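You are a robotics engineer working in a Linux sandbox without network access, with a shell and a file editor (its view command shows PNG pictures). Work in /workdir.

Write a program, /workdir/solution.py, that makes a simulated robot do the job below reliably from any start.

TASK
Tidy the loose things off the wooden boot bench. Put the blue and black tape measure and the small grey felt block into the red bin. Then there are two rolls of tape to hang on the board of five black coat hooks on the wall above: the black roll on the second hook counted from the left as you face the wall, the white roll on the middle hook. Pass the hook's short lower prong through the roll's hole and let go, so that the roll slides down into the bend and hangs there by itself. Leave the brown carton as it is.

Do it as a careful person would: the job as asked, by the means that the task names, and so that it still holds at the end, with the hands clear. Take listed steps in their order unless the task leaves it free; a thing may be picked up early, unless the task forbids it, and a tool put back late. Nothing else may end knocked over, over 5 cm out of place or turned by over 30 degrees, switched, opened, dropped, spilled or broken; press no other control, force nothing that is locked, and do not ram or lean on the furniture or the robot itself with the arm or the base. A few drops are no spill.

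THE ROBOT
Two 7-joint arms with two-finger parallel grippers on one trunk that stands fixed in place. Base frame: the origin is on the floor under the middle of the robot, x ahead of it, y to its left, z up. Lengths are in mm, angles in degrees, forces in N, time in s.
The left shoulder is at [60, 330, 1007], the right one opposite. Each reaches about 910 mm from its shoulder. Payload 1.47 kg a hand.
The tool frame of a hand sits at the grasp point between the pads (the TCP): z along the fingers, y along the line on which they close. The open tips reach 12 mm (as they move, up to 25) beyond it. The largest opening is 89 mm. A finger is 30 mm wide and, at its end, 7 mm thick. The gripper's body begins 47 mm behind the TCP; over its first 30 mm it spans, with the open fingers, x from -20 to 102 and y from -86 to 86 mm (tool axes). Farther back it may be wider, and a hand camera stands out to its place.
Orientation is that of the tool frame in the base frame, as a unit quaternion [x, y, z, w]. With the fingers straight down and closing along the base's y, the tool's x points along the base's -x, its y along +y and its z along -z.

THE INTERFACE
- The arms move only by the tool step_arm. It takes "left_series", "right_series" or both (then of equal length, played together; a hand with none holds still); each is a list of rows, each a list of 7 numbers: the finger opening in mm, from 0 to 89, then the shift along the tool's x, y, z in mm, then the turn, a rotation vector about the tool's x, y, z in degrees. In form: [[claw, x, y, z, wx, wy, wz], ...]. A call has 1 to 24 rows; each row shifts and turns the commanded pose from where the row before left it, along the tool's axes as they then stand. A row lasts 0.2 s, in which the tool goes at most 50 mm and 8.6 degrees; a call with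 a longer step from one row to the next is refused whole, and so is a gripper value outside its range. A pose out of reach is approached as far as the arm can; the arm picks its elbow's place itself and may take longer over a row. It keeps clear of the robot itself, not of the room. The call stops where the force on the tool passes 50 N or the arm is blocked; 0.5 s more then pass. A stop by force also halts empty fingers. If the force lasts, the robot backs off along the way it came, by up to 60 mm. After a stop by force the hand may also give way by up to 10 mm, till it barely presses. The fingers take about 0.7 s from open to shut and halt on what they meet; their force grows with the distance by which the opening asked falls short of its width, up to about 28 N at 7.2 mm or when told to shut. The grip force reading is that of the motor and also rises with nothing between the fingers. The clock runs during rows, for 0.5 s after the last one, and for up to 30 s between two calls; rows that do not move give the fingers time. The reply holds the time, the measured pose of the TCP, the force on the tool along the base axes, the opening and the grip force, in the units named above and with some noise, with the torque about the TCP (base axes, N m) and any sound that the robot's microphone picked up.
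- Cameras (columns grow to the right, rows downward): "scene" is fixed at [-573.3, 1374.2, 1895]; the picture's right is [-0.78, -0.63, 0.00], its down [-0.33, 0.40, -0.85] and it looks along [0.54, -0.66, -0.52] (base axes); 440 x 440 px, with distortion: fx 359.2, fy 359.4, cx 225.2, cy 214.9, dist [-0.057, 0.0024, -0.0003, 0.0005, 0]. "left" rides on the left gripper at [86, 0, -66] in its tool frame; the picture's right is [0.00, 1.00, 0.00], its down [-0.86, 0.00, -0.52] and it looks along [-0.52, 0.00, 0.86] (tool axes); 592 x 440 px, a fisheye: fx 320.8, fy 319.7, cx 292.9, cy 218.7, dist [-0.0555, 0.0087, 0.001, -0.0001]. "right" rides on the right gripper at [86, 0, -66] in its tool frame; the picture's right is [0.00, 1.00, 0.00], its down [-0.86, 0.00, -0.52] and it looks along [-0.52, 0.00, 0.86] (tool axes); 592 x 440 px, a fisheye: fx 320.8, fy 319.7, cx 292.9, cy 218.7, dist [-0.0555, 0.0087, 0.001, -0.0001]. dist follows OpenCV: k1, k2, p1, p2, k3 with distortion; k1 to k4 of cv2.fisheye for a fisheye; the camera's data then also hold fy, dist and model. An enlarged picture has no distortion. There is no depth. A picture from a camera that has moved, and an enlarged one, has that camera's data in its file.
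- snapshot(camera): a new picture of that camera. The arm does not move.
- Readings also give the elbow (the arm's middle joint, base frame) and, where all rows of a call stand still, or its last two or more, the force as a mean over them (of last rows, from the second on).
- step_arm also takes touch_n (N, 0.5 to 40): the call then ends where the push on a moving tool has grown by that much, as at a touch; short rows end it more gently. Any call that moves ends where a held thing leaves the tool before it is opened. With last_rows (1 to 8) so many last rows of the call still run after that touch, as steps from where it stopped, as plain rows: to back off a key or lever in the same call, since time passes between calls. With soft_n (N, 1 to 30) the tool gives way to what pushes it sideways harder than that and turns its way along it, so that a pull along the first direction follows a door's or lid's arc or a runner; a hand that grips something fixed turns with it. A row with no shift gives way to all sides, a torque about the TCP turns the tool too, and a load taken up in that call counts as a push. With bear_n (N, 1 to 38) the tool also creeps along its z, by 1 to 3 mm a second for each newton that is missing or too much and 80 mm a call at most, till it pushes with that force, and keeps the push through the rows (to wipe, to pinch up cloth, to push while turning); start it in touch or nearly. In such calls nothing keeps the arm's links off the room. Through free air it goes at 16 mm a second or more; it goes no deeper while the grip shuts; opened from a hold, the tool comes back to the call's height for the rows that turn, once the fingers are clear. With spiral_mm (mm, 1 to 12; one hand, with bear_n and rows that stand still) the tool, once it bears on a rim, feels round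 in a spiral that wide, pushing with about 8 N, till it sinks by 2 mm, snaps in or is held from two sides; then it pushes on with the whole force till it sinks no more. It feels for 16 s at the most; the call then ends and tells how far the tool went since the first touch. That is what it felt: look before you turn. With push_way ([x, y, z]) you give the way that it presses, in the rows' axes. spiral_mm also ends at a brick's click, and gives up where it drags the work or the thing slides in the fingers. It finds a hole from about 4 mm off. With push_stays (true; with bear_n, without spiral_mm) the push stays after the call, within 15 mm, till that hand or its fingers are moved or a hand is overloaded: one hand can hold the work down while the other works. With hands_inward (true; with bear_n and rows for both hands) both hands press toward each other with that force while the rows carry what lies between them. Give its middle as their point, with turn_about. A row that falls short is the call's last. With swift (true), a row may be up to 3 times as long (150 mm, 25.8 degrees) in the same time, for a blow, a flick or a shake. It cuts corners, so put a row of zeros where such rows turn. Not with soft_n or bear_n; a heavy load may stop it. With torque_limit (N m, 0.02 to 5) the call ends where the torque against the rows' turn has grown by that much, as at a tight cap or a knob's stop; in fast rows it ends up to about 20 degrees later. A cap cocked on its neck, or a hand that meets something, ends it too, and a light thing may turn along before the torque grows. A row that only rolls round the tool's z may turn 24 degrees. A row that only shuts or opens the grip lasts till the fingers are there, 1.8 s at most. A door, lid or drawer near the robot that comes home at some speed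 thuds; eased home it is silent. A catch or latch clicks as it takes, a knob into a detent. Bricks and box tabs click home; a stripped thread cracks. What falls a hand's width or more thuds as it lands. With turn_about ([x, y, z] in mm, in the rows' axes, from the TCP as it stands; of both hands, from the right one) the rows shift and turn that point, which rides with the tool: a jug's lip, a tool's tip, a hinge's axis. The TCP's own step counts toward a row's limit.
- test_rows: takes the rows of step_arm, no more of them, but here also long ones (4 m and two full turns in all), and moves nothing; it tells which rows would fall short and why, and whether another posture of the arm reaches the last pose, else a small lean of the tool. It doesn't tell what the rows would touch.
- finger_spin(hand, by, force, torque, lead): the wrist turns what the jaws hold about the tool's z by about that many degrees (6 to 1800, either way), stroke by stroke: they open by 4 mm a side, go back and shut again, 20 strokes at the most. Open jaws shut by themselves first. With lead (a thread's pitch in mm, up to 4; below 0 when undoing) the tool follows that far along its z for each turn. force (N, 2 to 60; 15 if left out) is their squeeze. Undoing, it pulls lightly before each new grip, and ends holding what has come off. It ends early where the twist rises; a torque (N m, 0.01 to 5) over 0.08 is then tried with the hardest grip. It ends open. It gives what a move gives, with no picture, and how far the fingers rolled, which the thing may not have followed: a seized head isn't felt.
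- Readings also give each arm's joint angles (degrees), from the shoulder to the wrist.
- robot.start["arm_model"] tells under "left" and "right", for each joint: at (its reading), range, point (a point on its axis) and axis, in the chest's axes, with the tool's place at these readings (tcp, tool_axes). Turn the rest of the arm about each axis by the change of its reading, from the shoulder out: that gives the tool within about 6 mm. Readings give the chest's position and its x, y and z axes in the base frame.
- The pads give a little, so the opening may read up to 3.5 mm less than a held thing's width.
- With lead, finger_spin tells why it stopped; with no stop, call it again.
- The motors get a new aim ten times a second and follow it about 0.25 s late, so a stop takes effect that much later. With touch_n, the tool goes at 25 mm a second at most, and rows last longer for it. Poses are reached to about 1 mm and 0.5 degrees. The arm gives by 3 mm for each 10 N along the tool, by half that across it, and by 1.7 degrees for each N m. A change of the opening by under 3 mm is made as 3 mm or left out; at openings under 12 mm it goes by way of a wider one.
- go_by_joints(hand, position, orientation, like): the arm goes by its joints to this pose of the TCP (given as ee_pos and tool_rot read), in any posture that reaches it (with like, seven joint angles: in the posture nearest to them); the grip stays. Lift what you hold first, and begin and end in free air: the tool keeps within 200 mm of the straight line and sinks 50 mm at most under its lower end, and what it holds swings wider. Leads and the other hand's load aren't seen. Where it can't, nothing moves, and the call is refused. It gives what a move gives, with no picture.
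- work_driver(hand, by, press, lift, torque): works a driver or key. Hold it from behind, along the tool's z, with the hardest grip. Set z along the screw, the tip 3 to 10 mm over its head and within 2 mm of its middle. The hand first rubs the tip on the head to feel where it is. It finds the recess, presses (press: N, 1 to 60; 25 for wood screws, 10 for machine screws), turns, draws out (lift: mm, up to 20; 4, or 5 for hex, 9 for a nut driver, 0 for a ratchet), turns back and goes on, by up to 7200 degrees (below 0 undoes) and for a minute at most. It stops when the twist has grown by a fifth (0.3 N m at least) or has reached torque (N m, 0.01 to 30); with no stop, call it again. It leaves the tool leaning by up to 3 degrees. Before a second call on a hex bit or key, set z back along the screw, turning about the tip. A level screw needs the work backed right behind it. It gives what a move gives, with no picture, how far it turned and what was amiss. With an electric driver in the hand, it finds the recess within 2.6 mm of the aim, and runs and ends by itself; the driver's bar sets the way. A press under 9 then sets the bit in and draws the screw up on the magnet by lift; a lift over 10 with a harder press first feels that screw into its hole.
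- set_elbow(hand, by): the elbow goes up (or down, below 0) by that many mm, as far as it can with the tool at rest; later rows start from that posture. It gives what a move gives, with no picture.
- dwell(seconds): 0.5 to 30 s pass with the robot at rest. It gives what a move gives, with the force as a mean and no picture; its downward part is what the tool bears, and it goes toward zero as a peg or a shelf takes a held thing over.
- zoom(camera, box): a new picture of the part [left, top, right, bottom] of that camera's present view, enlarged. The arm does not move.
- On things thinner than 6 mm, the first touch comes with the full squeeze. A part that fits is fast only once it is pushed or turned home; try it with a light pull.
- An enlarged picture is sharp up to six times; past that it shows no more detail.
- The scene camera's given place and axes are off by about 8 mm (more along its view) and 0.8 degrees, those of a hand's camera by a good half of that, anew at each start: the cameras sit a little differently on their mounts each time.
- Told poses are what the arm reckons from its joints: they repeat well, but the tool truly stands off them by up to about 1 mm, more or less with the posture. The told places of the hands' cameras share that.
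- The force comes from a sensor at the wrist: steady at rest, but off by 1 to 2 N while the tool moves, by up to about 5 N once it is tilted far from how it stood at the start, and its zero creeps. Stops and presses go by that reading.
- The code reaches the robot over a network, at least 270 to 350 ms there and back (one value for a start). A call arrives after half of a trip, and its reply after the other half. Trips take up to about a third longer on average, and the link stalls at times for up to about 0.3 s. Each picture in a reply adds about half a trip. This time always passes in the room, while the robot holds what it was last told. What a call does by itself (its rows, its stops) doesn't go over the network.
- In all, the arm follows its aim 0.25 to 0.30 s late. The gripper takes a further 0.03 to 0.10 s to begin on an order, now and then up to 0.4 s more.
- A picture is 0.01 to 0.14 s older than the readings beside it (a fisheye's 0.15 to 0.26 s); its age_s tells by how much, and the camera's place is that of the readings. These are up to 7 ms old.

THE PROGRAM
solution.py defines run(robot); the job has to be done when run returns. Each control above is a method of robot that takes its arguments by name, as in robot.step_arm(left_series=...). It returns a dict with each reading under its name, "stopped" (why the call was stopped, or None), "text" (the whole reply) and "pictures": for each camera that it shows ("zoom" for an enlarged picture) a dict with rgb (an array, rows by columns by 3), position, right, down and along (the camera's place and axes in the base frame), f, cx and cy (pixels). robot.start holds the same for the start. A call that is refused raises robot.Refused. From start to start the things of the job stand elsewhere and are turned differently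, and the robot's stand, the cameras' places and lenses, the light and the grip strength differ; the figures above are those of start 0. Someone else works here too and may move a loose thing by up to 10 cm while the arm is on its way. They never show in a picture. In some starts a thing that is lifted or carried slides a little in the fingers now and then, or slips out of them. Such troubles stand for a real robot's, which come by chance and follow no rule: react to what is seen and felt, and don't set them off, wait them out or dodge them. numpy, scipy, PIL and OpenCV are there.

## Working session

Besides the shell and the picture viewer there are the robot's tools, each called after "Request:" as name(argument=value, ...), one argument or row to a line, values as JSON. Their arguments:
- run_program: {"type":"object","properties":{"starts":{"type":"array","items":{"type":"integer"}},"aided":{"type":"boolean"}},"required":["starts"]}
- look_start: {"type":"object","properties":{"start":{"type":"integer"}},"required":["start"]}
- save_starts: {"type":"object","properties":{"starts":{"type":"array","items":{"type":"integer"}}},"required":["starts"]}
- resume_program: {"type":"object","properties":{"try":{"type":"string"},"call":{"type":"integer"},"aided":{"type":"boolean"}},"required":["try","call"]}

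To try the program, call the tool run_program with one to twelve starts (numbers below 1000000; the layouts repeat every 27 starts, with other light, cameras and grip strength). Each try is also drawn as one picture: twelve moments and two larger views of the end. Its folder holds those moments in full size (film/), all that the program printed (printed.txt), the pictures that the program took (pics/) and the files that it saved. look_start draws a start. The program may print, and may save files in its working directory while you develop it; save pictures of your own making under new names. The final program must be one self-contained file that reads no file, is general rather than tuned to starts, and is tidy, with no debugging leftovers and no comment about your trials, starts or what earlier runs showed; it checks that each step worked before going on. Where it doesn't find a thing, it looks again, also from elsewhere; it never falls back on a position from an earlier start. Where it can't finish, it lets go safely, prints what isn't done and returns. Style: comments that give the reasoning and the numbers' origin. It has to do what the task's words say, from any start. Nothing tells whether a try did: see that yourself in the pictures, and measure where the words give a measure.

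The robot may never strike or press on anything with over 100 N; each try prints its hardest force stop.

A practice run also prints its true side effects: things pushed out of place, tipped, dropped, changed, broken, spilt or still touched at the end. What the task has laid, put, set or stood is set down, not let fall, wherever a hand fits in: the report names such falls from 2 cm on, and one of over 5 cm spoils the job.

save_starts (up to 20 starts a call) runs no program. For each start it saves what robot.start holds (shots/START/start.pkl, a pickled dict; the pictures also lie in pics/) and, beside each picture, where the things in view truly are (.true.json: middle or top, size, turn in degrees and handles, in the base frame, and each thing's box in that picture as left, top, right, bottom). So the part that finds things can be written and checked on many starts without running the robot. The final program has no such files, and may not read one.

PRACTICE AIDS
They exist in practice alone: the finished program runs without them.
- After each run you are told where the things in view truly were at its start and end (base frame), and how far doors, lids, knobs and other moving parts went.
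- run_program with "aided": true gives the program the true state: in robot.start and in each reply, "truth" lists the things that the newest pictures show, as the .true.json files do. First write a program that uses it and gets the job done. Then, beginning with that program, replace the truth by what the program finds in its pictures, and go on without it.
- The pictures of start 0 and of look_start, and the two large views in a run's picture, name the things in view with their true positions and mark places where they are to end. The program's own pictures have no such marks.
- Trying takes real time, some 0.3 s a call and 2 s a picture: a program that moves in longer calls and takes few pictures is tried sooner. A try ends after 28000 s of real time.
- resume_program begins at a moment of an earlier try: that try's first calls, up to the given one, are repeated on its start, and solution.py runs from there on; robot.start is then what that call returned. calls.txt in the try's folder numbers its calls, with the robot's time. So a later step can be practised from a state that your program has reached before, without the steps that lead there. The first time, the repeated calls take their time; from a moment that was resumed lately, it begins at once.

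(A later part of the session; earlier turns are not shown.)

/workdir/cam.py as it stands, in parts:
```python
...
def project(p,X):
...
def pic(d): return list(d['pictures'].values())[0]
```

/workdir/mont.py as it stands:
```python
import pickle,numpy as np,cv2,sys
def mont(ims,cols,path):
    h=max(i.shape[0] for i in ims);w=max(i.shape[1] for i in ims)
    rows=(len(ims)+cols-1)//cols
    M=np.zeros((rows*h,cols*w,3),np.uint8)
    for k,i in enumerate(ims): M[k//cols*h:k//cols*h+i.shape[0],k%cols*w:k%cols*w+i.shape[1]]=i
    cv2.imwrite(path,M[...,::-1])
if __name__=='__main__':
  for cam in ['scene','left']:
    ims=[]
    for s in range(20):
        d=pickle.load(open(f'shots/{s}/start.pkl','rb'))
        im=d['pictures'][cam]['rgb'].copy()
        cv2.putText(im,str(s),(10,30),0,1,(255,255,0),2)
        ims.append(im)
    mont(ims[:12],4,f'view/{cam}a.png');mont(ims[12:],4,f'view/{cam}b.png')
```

View /workdir/view/scenea.png

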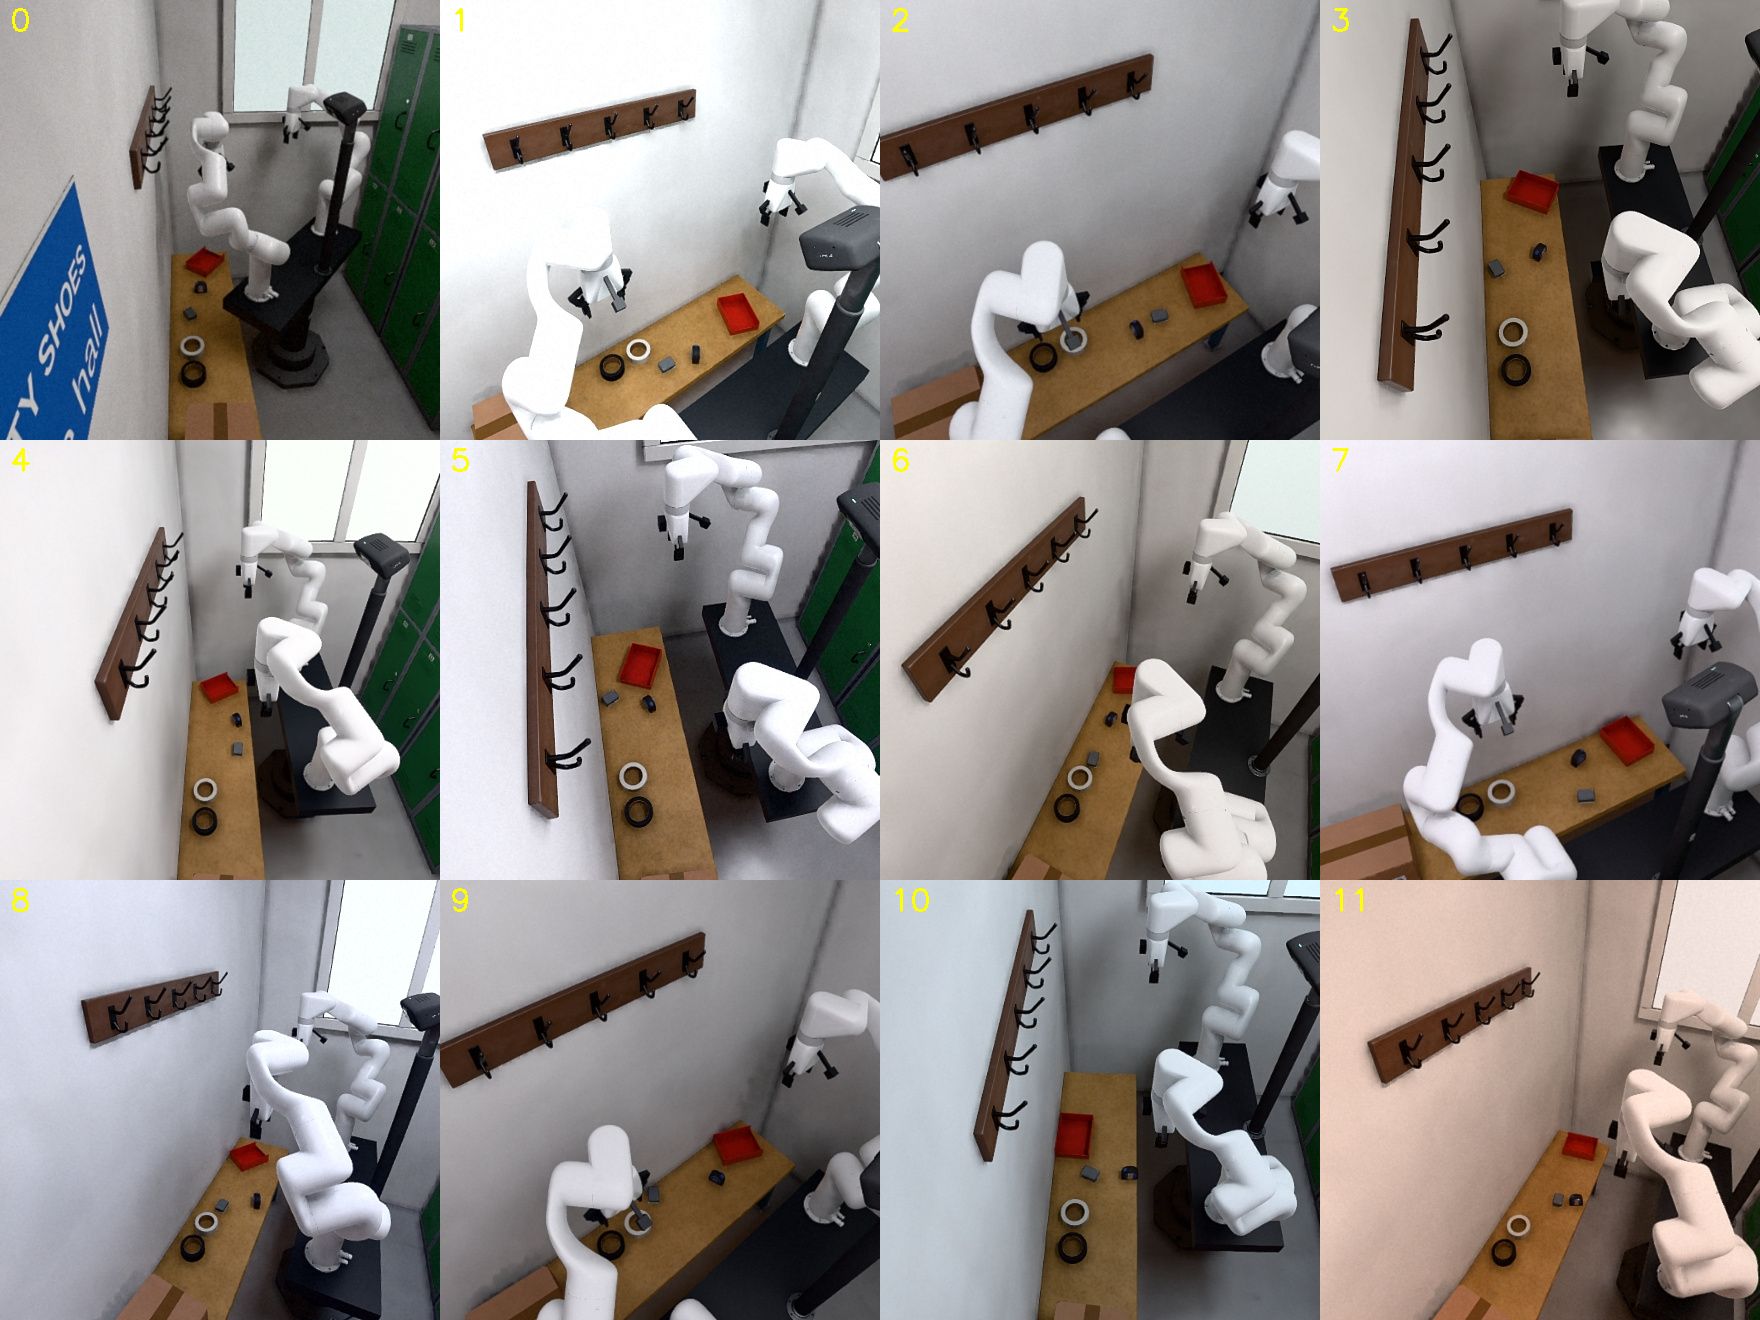

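View /workdir/view/lefta.png

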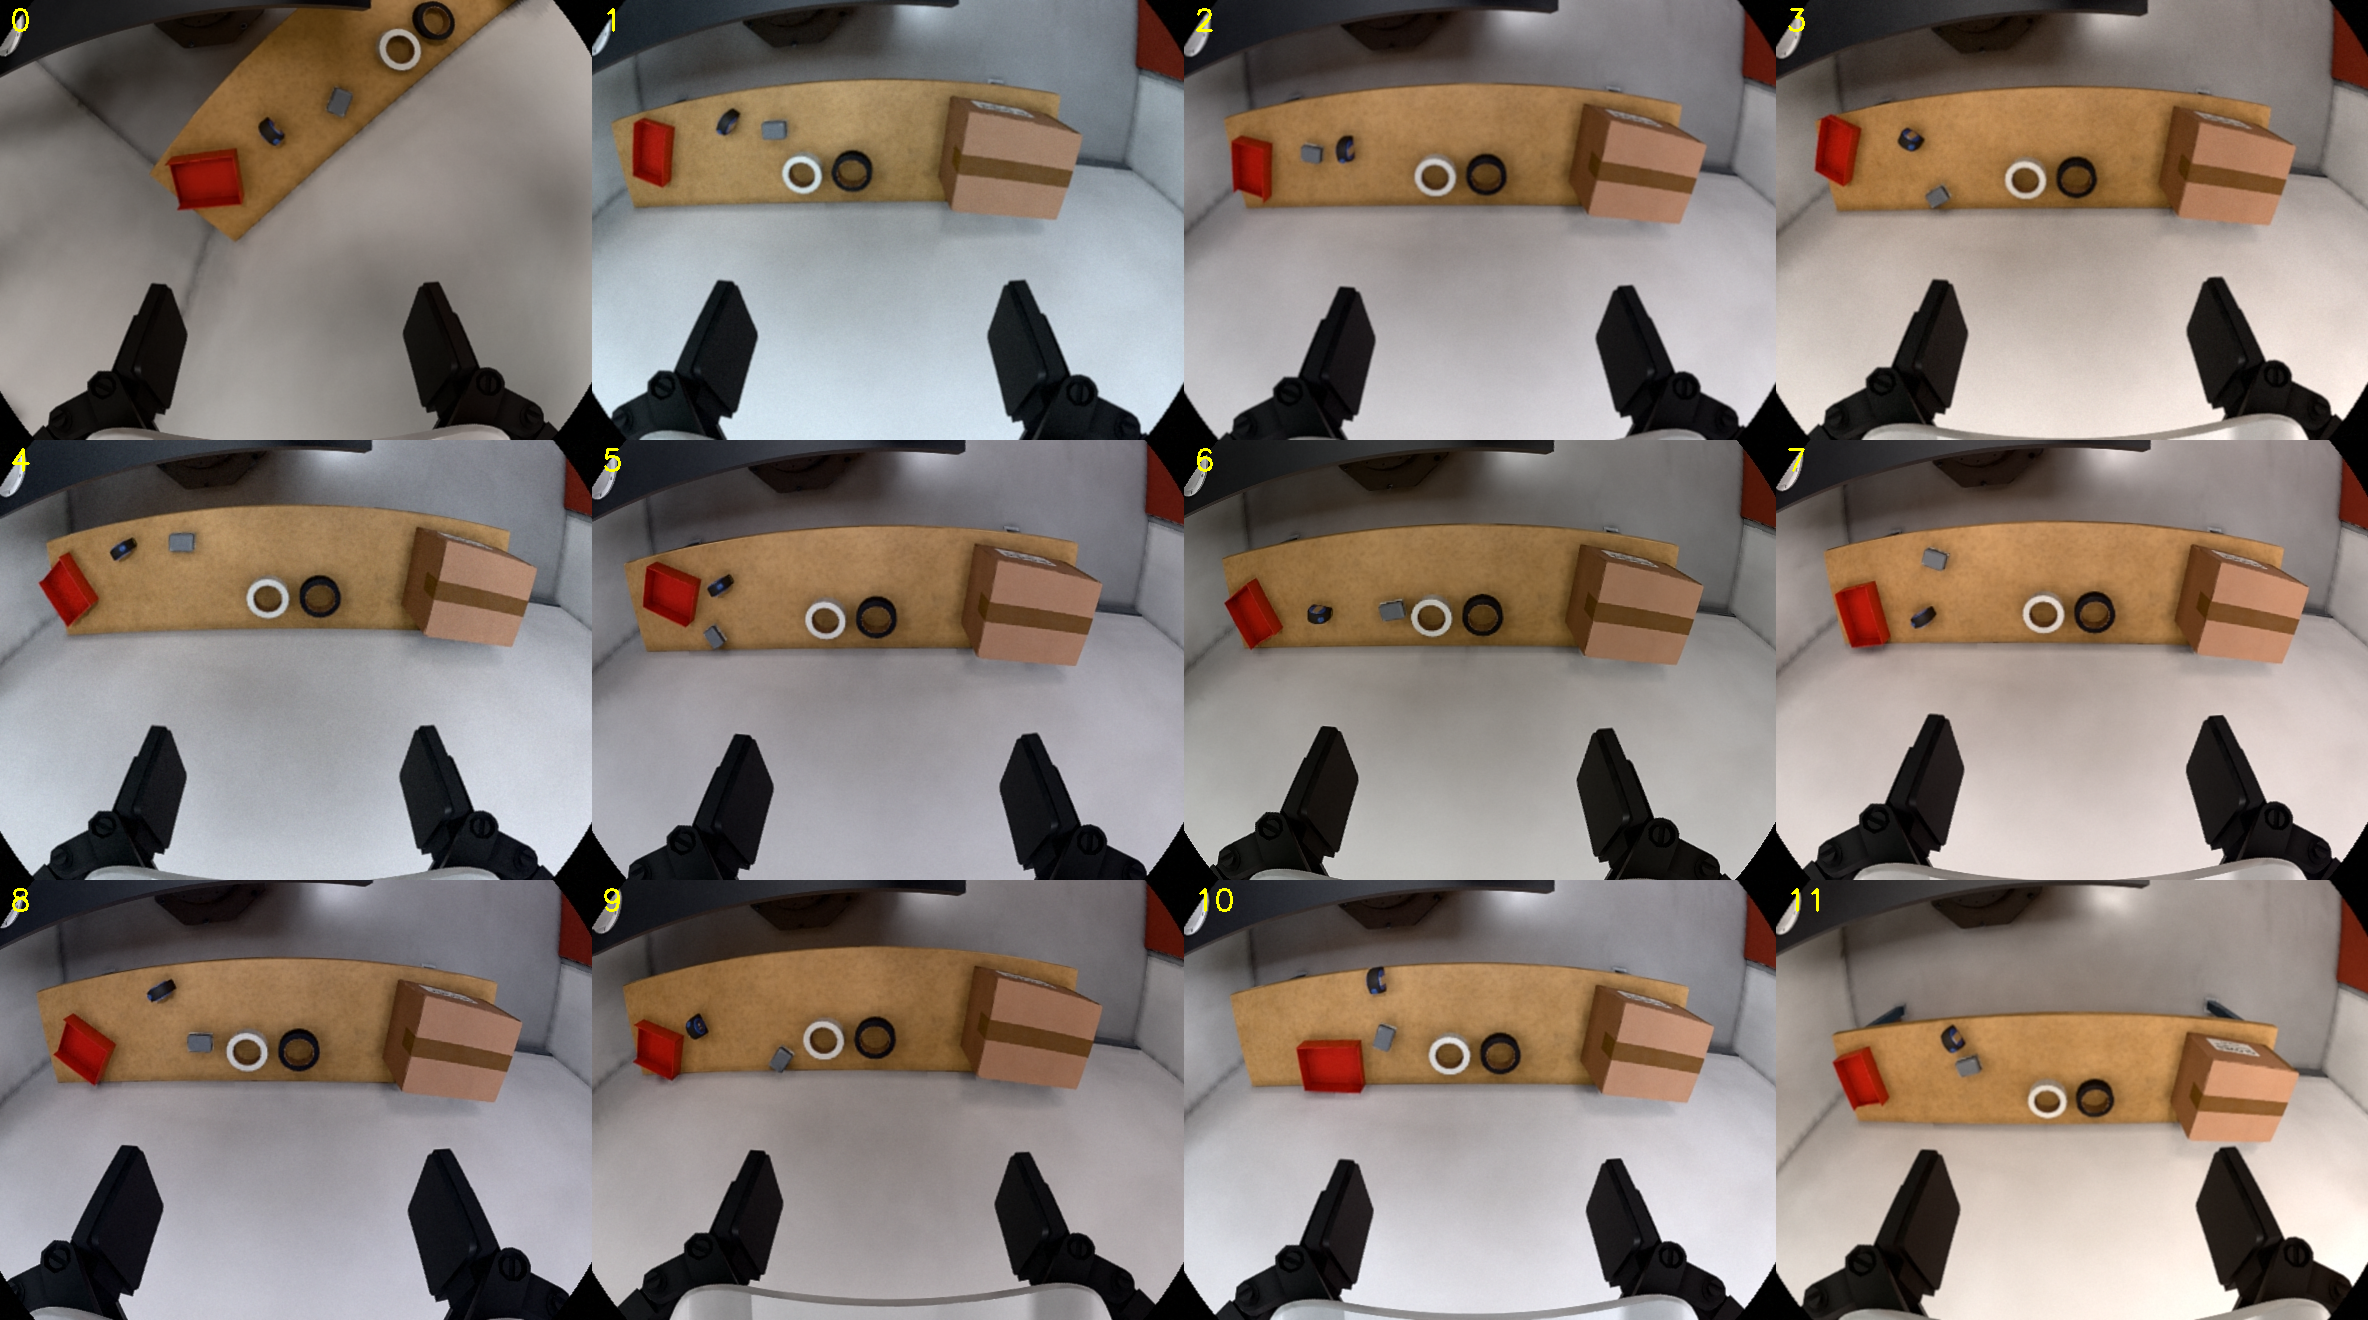

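```bash
cd /workdir && ls view runs runs/*/ | head -150; cat shots/1/pics/000_left.true.json | head -80
```

```text
runs:
002_start1
004_start1
005_start1
006_start1
007_start1
008_start1
009_start1
010_start1

runs/002_start1/:
pics

runs/004_start1/:
S.pkl
calls.txt
film
film.png
pics
printed.txt
solution.py

runs/005_start1/:
calls.txt
film
film.png
pics
printed.txt
solution.py

runs/006_start1/:
S.pkl
calls.txt
film
film.png
pics
printed.txt
solution.py

runs/007_start1/:
calls.txt
film
film.png
pics
printed.txt
solution.py

runs/008_start1/:
S.pkl
calls.txt
film
film.png
pics
printed.txt
solution.py

runs/009_start1/:
S.pkl
calls.txt
film
film.png
pics
printed.txt
solution.py

runs/010_start1/:
S.pkl
calls.txt
film
film.png
pics
printed.txt
solution.py

view:
a.png
b.png
c.png
lefta.png
leftb.png
leftc.png
rightc.png
scenea.png
sceneb.png
scenec.png
{"time_s": 0.0, "things": [{"name": "tape measure", "centre": [421.0, -97.0, 493.0], "size": [72.0, 32.0, 67.0], "yaw": -38.0, "tilt": 1, "foot_top_z": [460.0, 527.0], "box": [123, 107, 149, 138]}, {"name": "parts bin", "centre": [477.0, -421.0, 490.0], "size": [150.0, 200.0, 60.0], "yaw": -112.0, "tilt": 0, "foot_top_z": [460.0, 520.0], "box": [34, 109, 87, 191]}, {"name": "felt block", "centre": [459.0, 41.0, 477.0], "size": [70.0, 50.0, 35.0], "yaw": 88.0, "tilt": 0, "foot_top_z": [460.0, 495.0], "box": [168, 118, 199, 141]}, {"name": "tape roll", "centre": [590.0, 250.0, 480.0], "size": [112.0, 112.0, 40.0], "yaw": -90.0, "tilt": 0, "foot_top_z": [460.0, 500.0], "box": [239, 150, 282, 193]}, {"name": "second coat hooks hook", "top": [645.0, 240.0, 1568.0], "size": [8.0, 15.0], "yaw": -90.0}, {"name": "tape roll", "centre": [590.0, 110.0, 480.0], "size": [112.0, 112.0, 40.0], "yaw": -90.0, "tilt": 0, "foot_top_z": [460.0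, 500.0], "box": [190, 151, 232, 194]}, {"name": "third coat hooks hook", "top": [645.0, 100.0, 1568.0], "size": [8.0, 15.0], "yaw": -90.0}]}
```

```bash
cd /workdir && python -c "
import pickle,numpy as np,cv2
from mont import mont
ims=[]
for r in ['004','006','008','009','010']:
    S=pickle.load(open(f'runs/{r}_start1/S.pkl','rb'))
    for k,v in (S.items() if isinstance(S,dict) else enumerate(S)):
        p=v if 'rgb' in v else (list(v['pictures'].values())[0] if v.get('pictures') else None)
        if p is None: continue
        im=p['rgb'].copy();cv2.putText(im,r+str(k),(10,30),0,1,(255,255,0),2);ims.append(cv2.resize(im,None,fx=.66,fy=.66,interpolation=cv2.INTER_AREA))
print(len(ims));mont(ims[:20],5,'view/a.png');mont(ims[20:],5,'view/b.png')
"; cat runs/009_start1/solution.py | sed -n '/^def run/,$p'; cat runs/008_start1/solution.py | sed -n '/^def run/,$p'
```

```text
41
def run(robot):
    st=pickle.load(open('/workdir/shots/1/start.pkl','rb')) if False else None
    print(list(robot.start))
    d=robot.dwell(seconds=0.5)
    for k in d:
        if k not in robot.start: robot.start[k]=d[k]
    L=H(robot,'left');R=H(robot,'right');S={};L.g=0;L.up(d);R.up(d)
    a=np.radians(40);Rr=frame([np.cos(a),np.sin(a),0.3],[np.sin(a),-np.cos(a),0])
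    R.go([380,-300,1450],frame([1,0,0],[0,0,-1]))
    R.go(np.array([490,-70,1510])-Rr@CAM,Rr)
    def look(n):
        p=pic(robot.snapshot(camera='right'));u,v=project(p,[645,240,1535])
        d=robot.zoom(camera='right',box=[int(u-70),int(v-70),int(u+70),int(v+70)]);S[n]=pic(d)
        t=truth(d,'tape roll',L.p);print('   ',n,t['centre'],t['tilt'],t['yaw'],'in tool',(L.R.T@(np.array(t['centre'])-L.p)).round(1));return t
    ct=np.array([5.2,-42.5,14.2]);Rh=L.R.copy()
    be=np.radians(32);dd=np.array([np.cos(be),0,-np.sin(be)]);n=np.array([np.sin(be),0,np.cos(be)])
    G=np.array([646.2,240,1547])
    def at(s,off=0): return G+s*dd+(off-47)*n-Rh@ct
    L.go(at(-55,-3),Rh);L.go(at(-34),Rh,mm=5);L.go(at(-34),Rh);look('pre')
    for s in np.arange(-30,12,3):
        d=quiet(L.go,at(s),Rh,mm=1,touch_n=15);f=np.array(robot.dwell(seconds=0.5)['left_contact_force'])+[0,0,1.2]
        print(s,'at',round((L.p-at(0))@dd,1),round((L.p-at(0))@n,1),'f',round(f@dd,1),round(f@n,1),round(f[1],1),d['left_gripper_width'],bool(d['stopped']))
        if s in(-18,-6,9) or d['stopped']: look(f's{s}')
        if np.linalg.norm(f)>22: break
    pickle.dump(S,open('S.pkl','wb'))
def run(robot):
    L=H(robot,'left');R=H(robot,'right');S={}
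    al=np.radians(30)
    Rg=frame([np.sin(al),0,-np.cos(al)],[-1,0,0])
    c=np.array([590,250,480.])
    P=c+[0,43,8.5]-5*Rg[:,2]
    L.g=50
    L.go(P+[-60,0,200],Rg);L.go(P+[0,0,60],Rg);L.go(P,Rg,mm=10,touch_n=6)
    grip(L,0);S['g']=pic(robot.snapshot(camera='left'))
    d=L.go(P+[0,0,60],Rg,mm=10);print(robot.dwell(seconds=1)['left_contact_force'],d['left_moment'])
    d=robot.snapshot(camera='left');S['l']=pic(d);t=truth(d,'tape roll',L.p);print(t,'in tool',L.R.T@(np.array(t['centre'])-L.p))
    L.go([450,293,800],Rg);L.go([450,293,1200],Rg,mm=30)
    be=np.radians(32)
    Rh=Rot.from_rotvec([0,-(90-32),0],degrees=True).as_matrix()@Rg
    L.go([500,283,1480],Rh,mm=30,deg=6)
    d=robot.snapshot(camera='left');S['h']=pic(d);t=truth(d,'tape roll',L.p);ct=L.R.T@(np.array(t['centre'])-L.p);print(t,'in tool',ct)
    jgo(R,*campose([470,-60,1480],[650,240,1530],[0,0,1]))
    S['r']=pic(robot.snapshot(camera='right'))
    pickle.dump(S,open('S.pkl','wb'))
```

View /workdir/view/a.png

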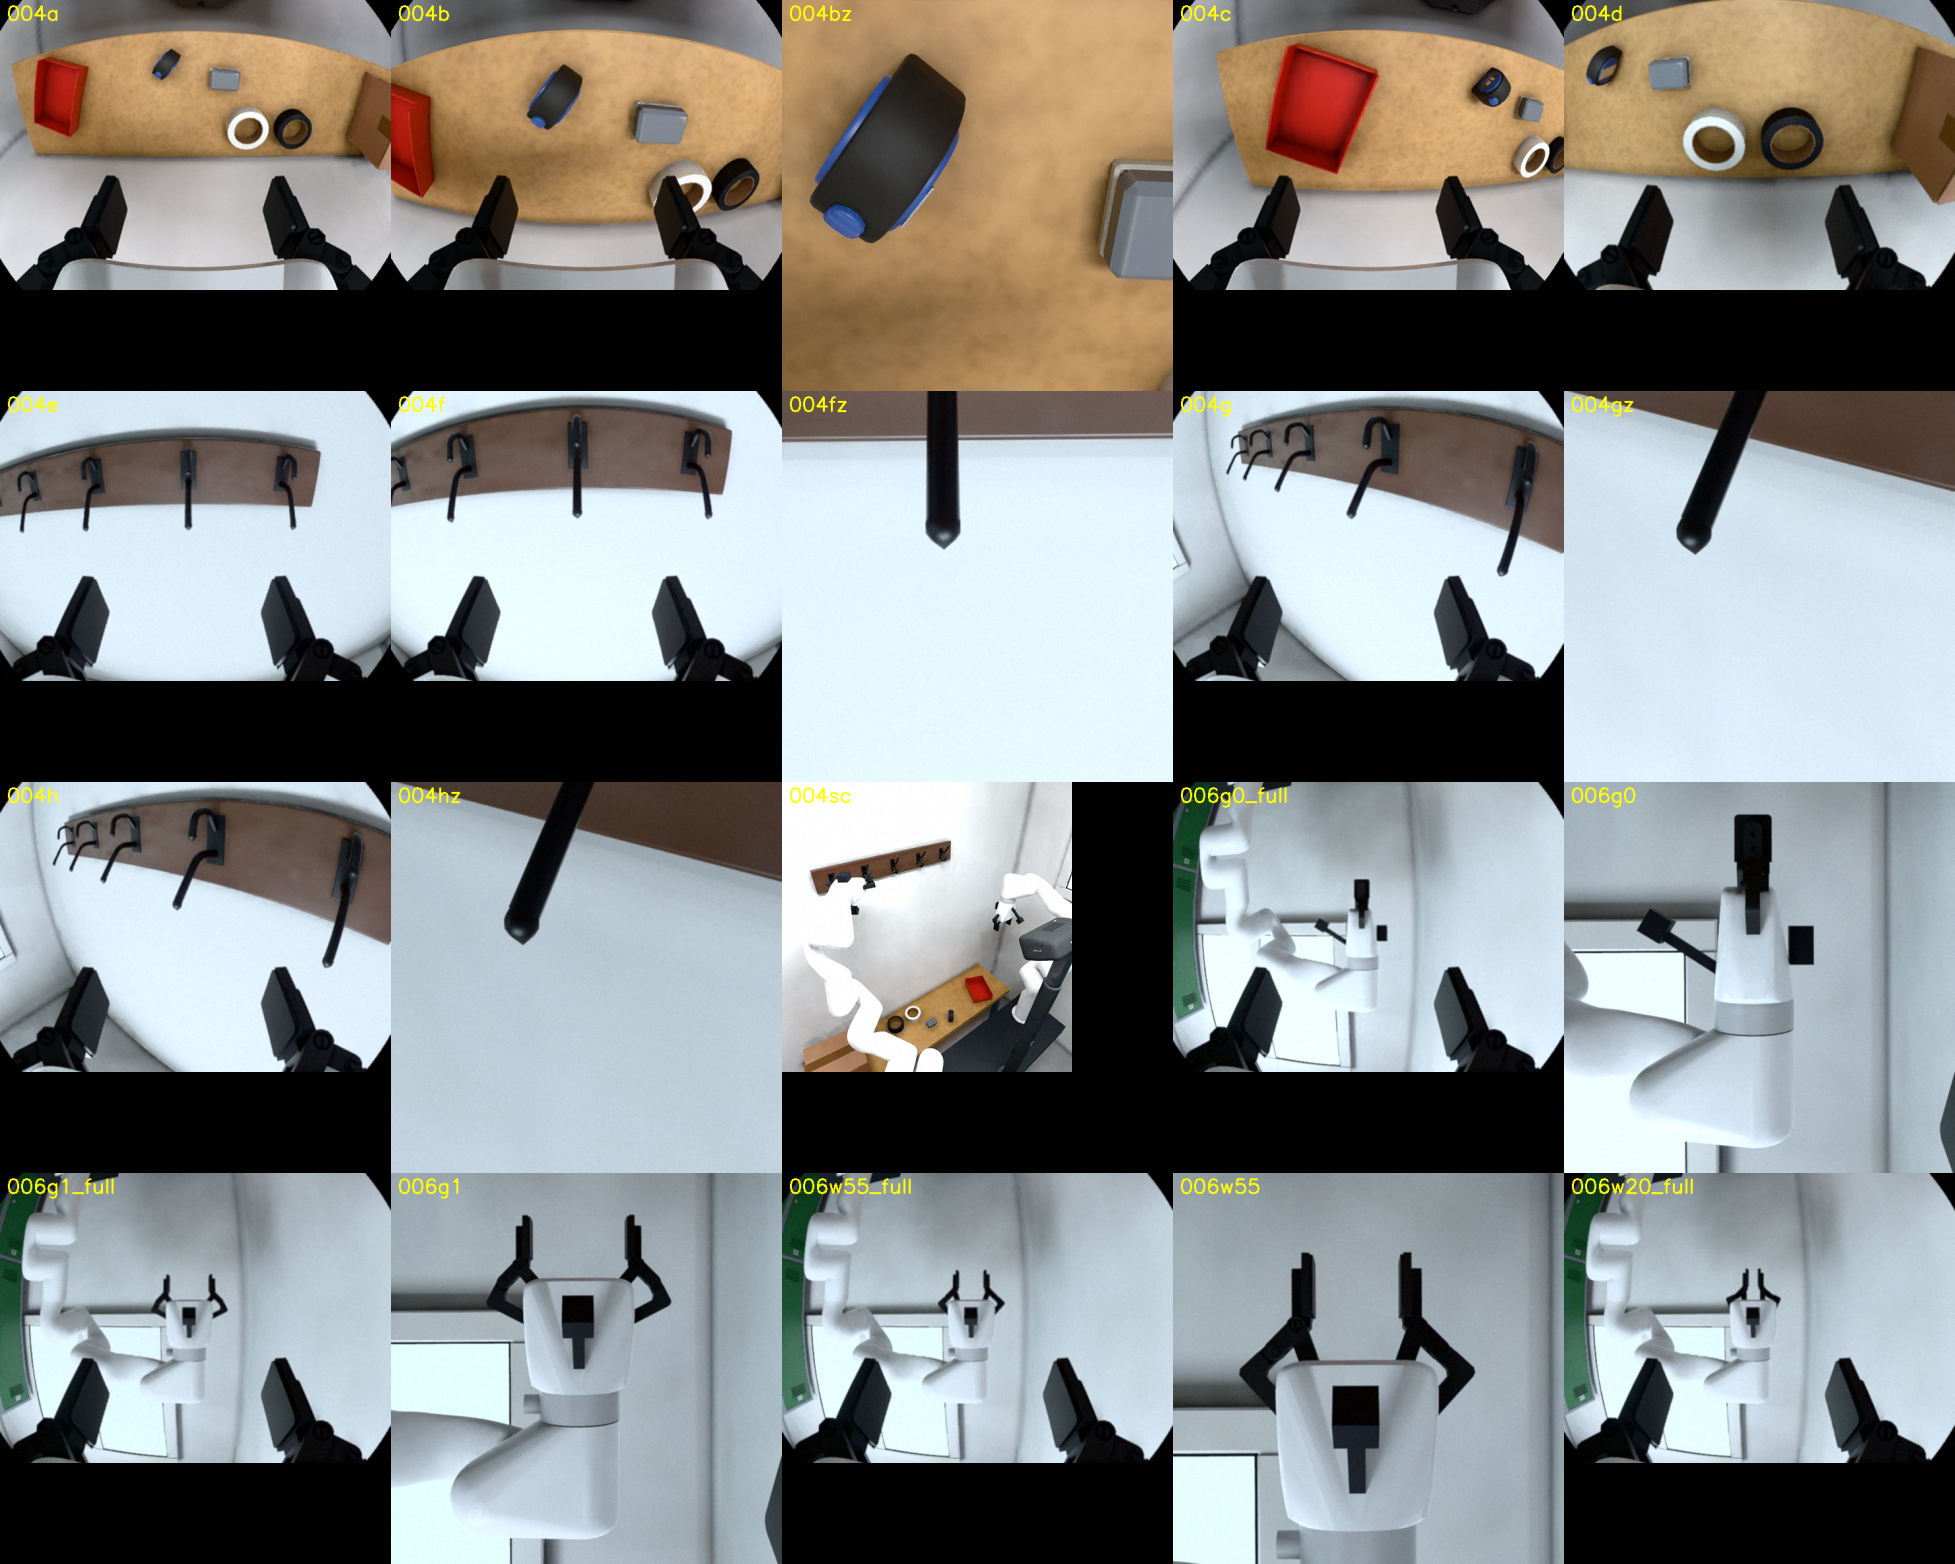

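View /workdir/view/b.png

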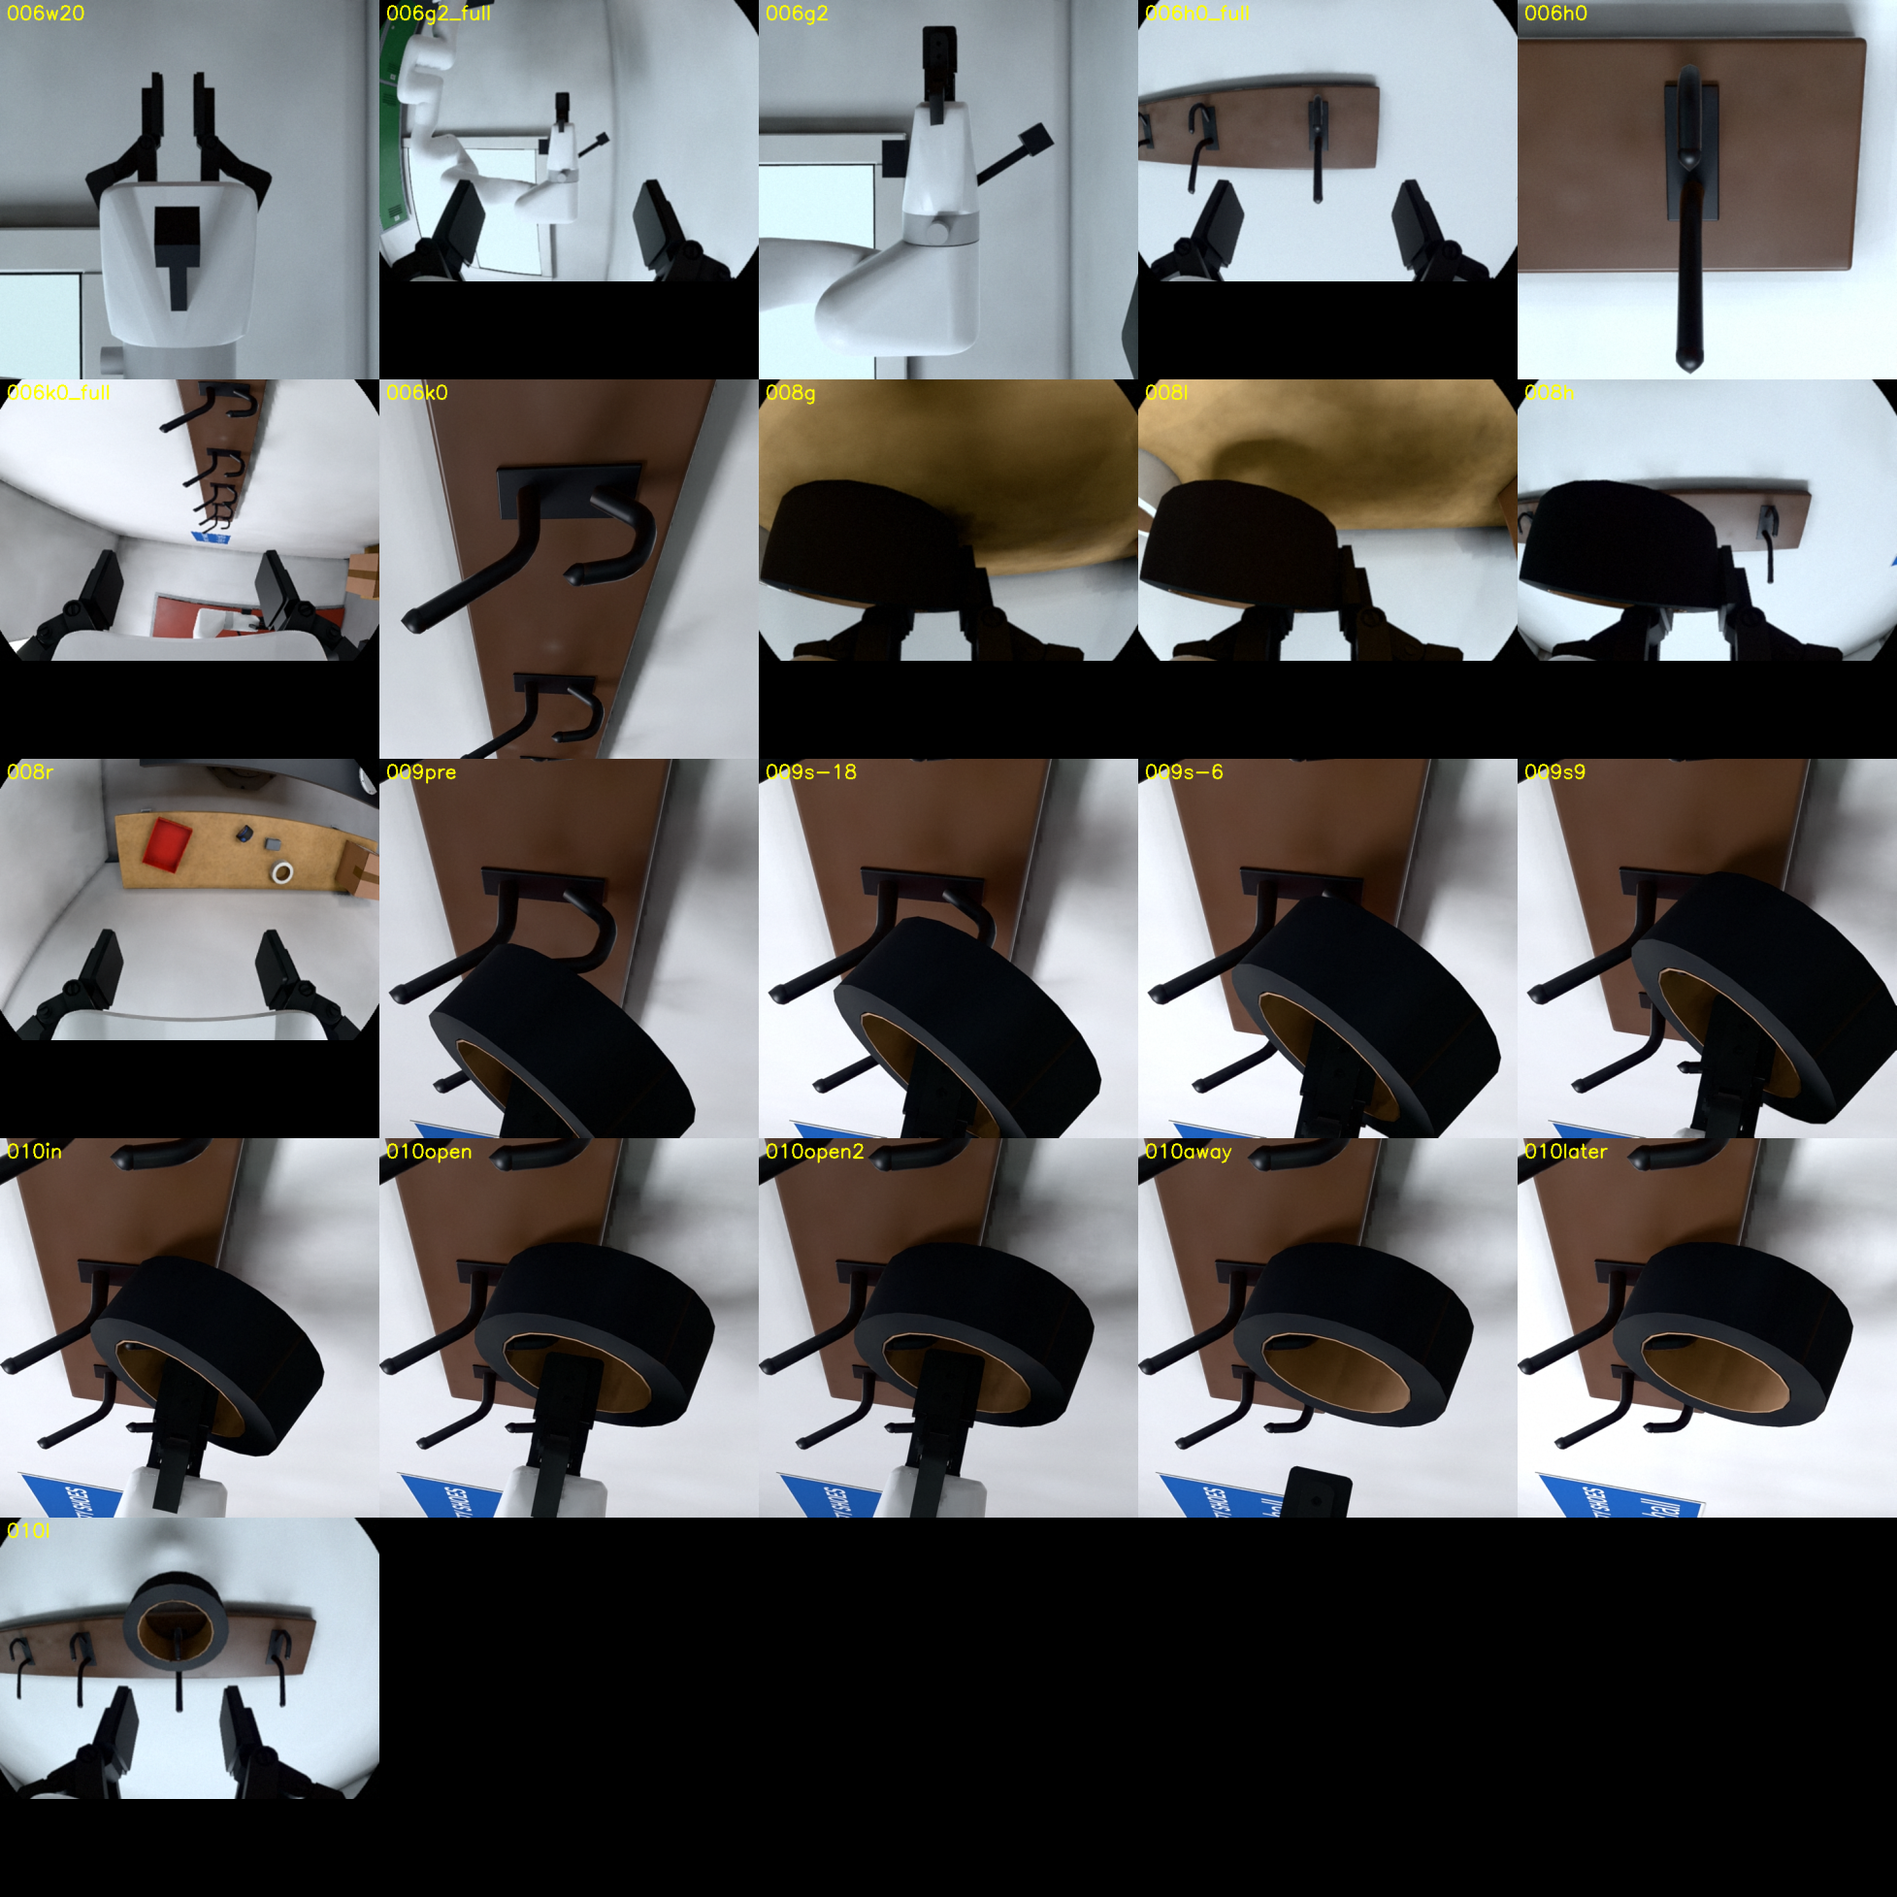

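```bash
cd /workdir && python -c "
import pickle,numpy as np,cv2
from mont import mont
from cam import *
S=pickle.load(open('runs/004_start1/S.pkl','rb'))
ims=[]
for k,X,r in [('a',(421,-97,493),30),('c',(421,-97,493),40),('d',(421,-97,493),40),('b',(421,-97,493),60),('a',(459,41,477),35),('b',(459,41,477),55),('d',(459,41,477),45),('c',(477,-421,490),115)]:
    p=pic(S[k]);u,v=project(p,X).astype(int);im=cv2.copyMakeBorder(p['rgb'],200,200,200,200,0)[v-r+200:v+r+200,u-r+200:u+r+200]
    ims.append(cv2.resize(im,(400,400),interpolation=cv2.INTER_CUBIC));print(k,np.round(p['position']))
mont(ims,4,'view/a.png')
"; python - <<'E'
import pickle
d=pickle.load(open('/workdir/shots/1/start.pkl','rb'));print(d.keys());print({k:v for k,v in d['pictures']['left'].items() if k!='rgb'})
E
```

```text
a [343. -30. 966.]
c [ 344. -331.  816.]
d [394. 181. 816.]
b [344. -59. 716.]
a [343. -30. 966.]
b [344. -59. 716.]
d [394. 181. 816.]
c [ 344. -331.  816.]
dict_keys(['stopped', 'text', 'time', 'left_ee_pos', 'left_tool_rot', 'left_contact_force', 'left_moment', 'left_gripper_width', 'left_gripper_force', 'left_joint angles', 'left_elbow', 'right_ee_pos', 'right_tool_rot', 'right_contact_force', 'right_moment', 'right_gripper_width', 'right_gripper_force', 'right_joint angles', 'right_elbow', 'chest position', 'chest axes', 'pictures', 'arm_model'])
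{'position': array([ 240.3,  330.8, 1296.2]), 'right': array([ 0.0016,  1.    , -0.0014]), 'down': array([ 8.56e-01, -7.00e-04,  5.17e-01]), 'along': array([ 0.5169, -0.0021, -0.856 ]), 'f': 320.8, 'cx': 292.9, 'cy': 218.7, 'fy': 319.7, 'dist': array([-0.0555,  0.0087,  0.001 , -0.0001]), 'model': 'fisheye', 'age_s': 0.225}
```

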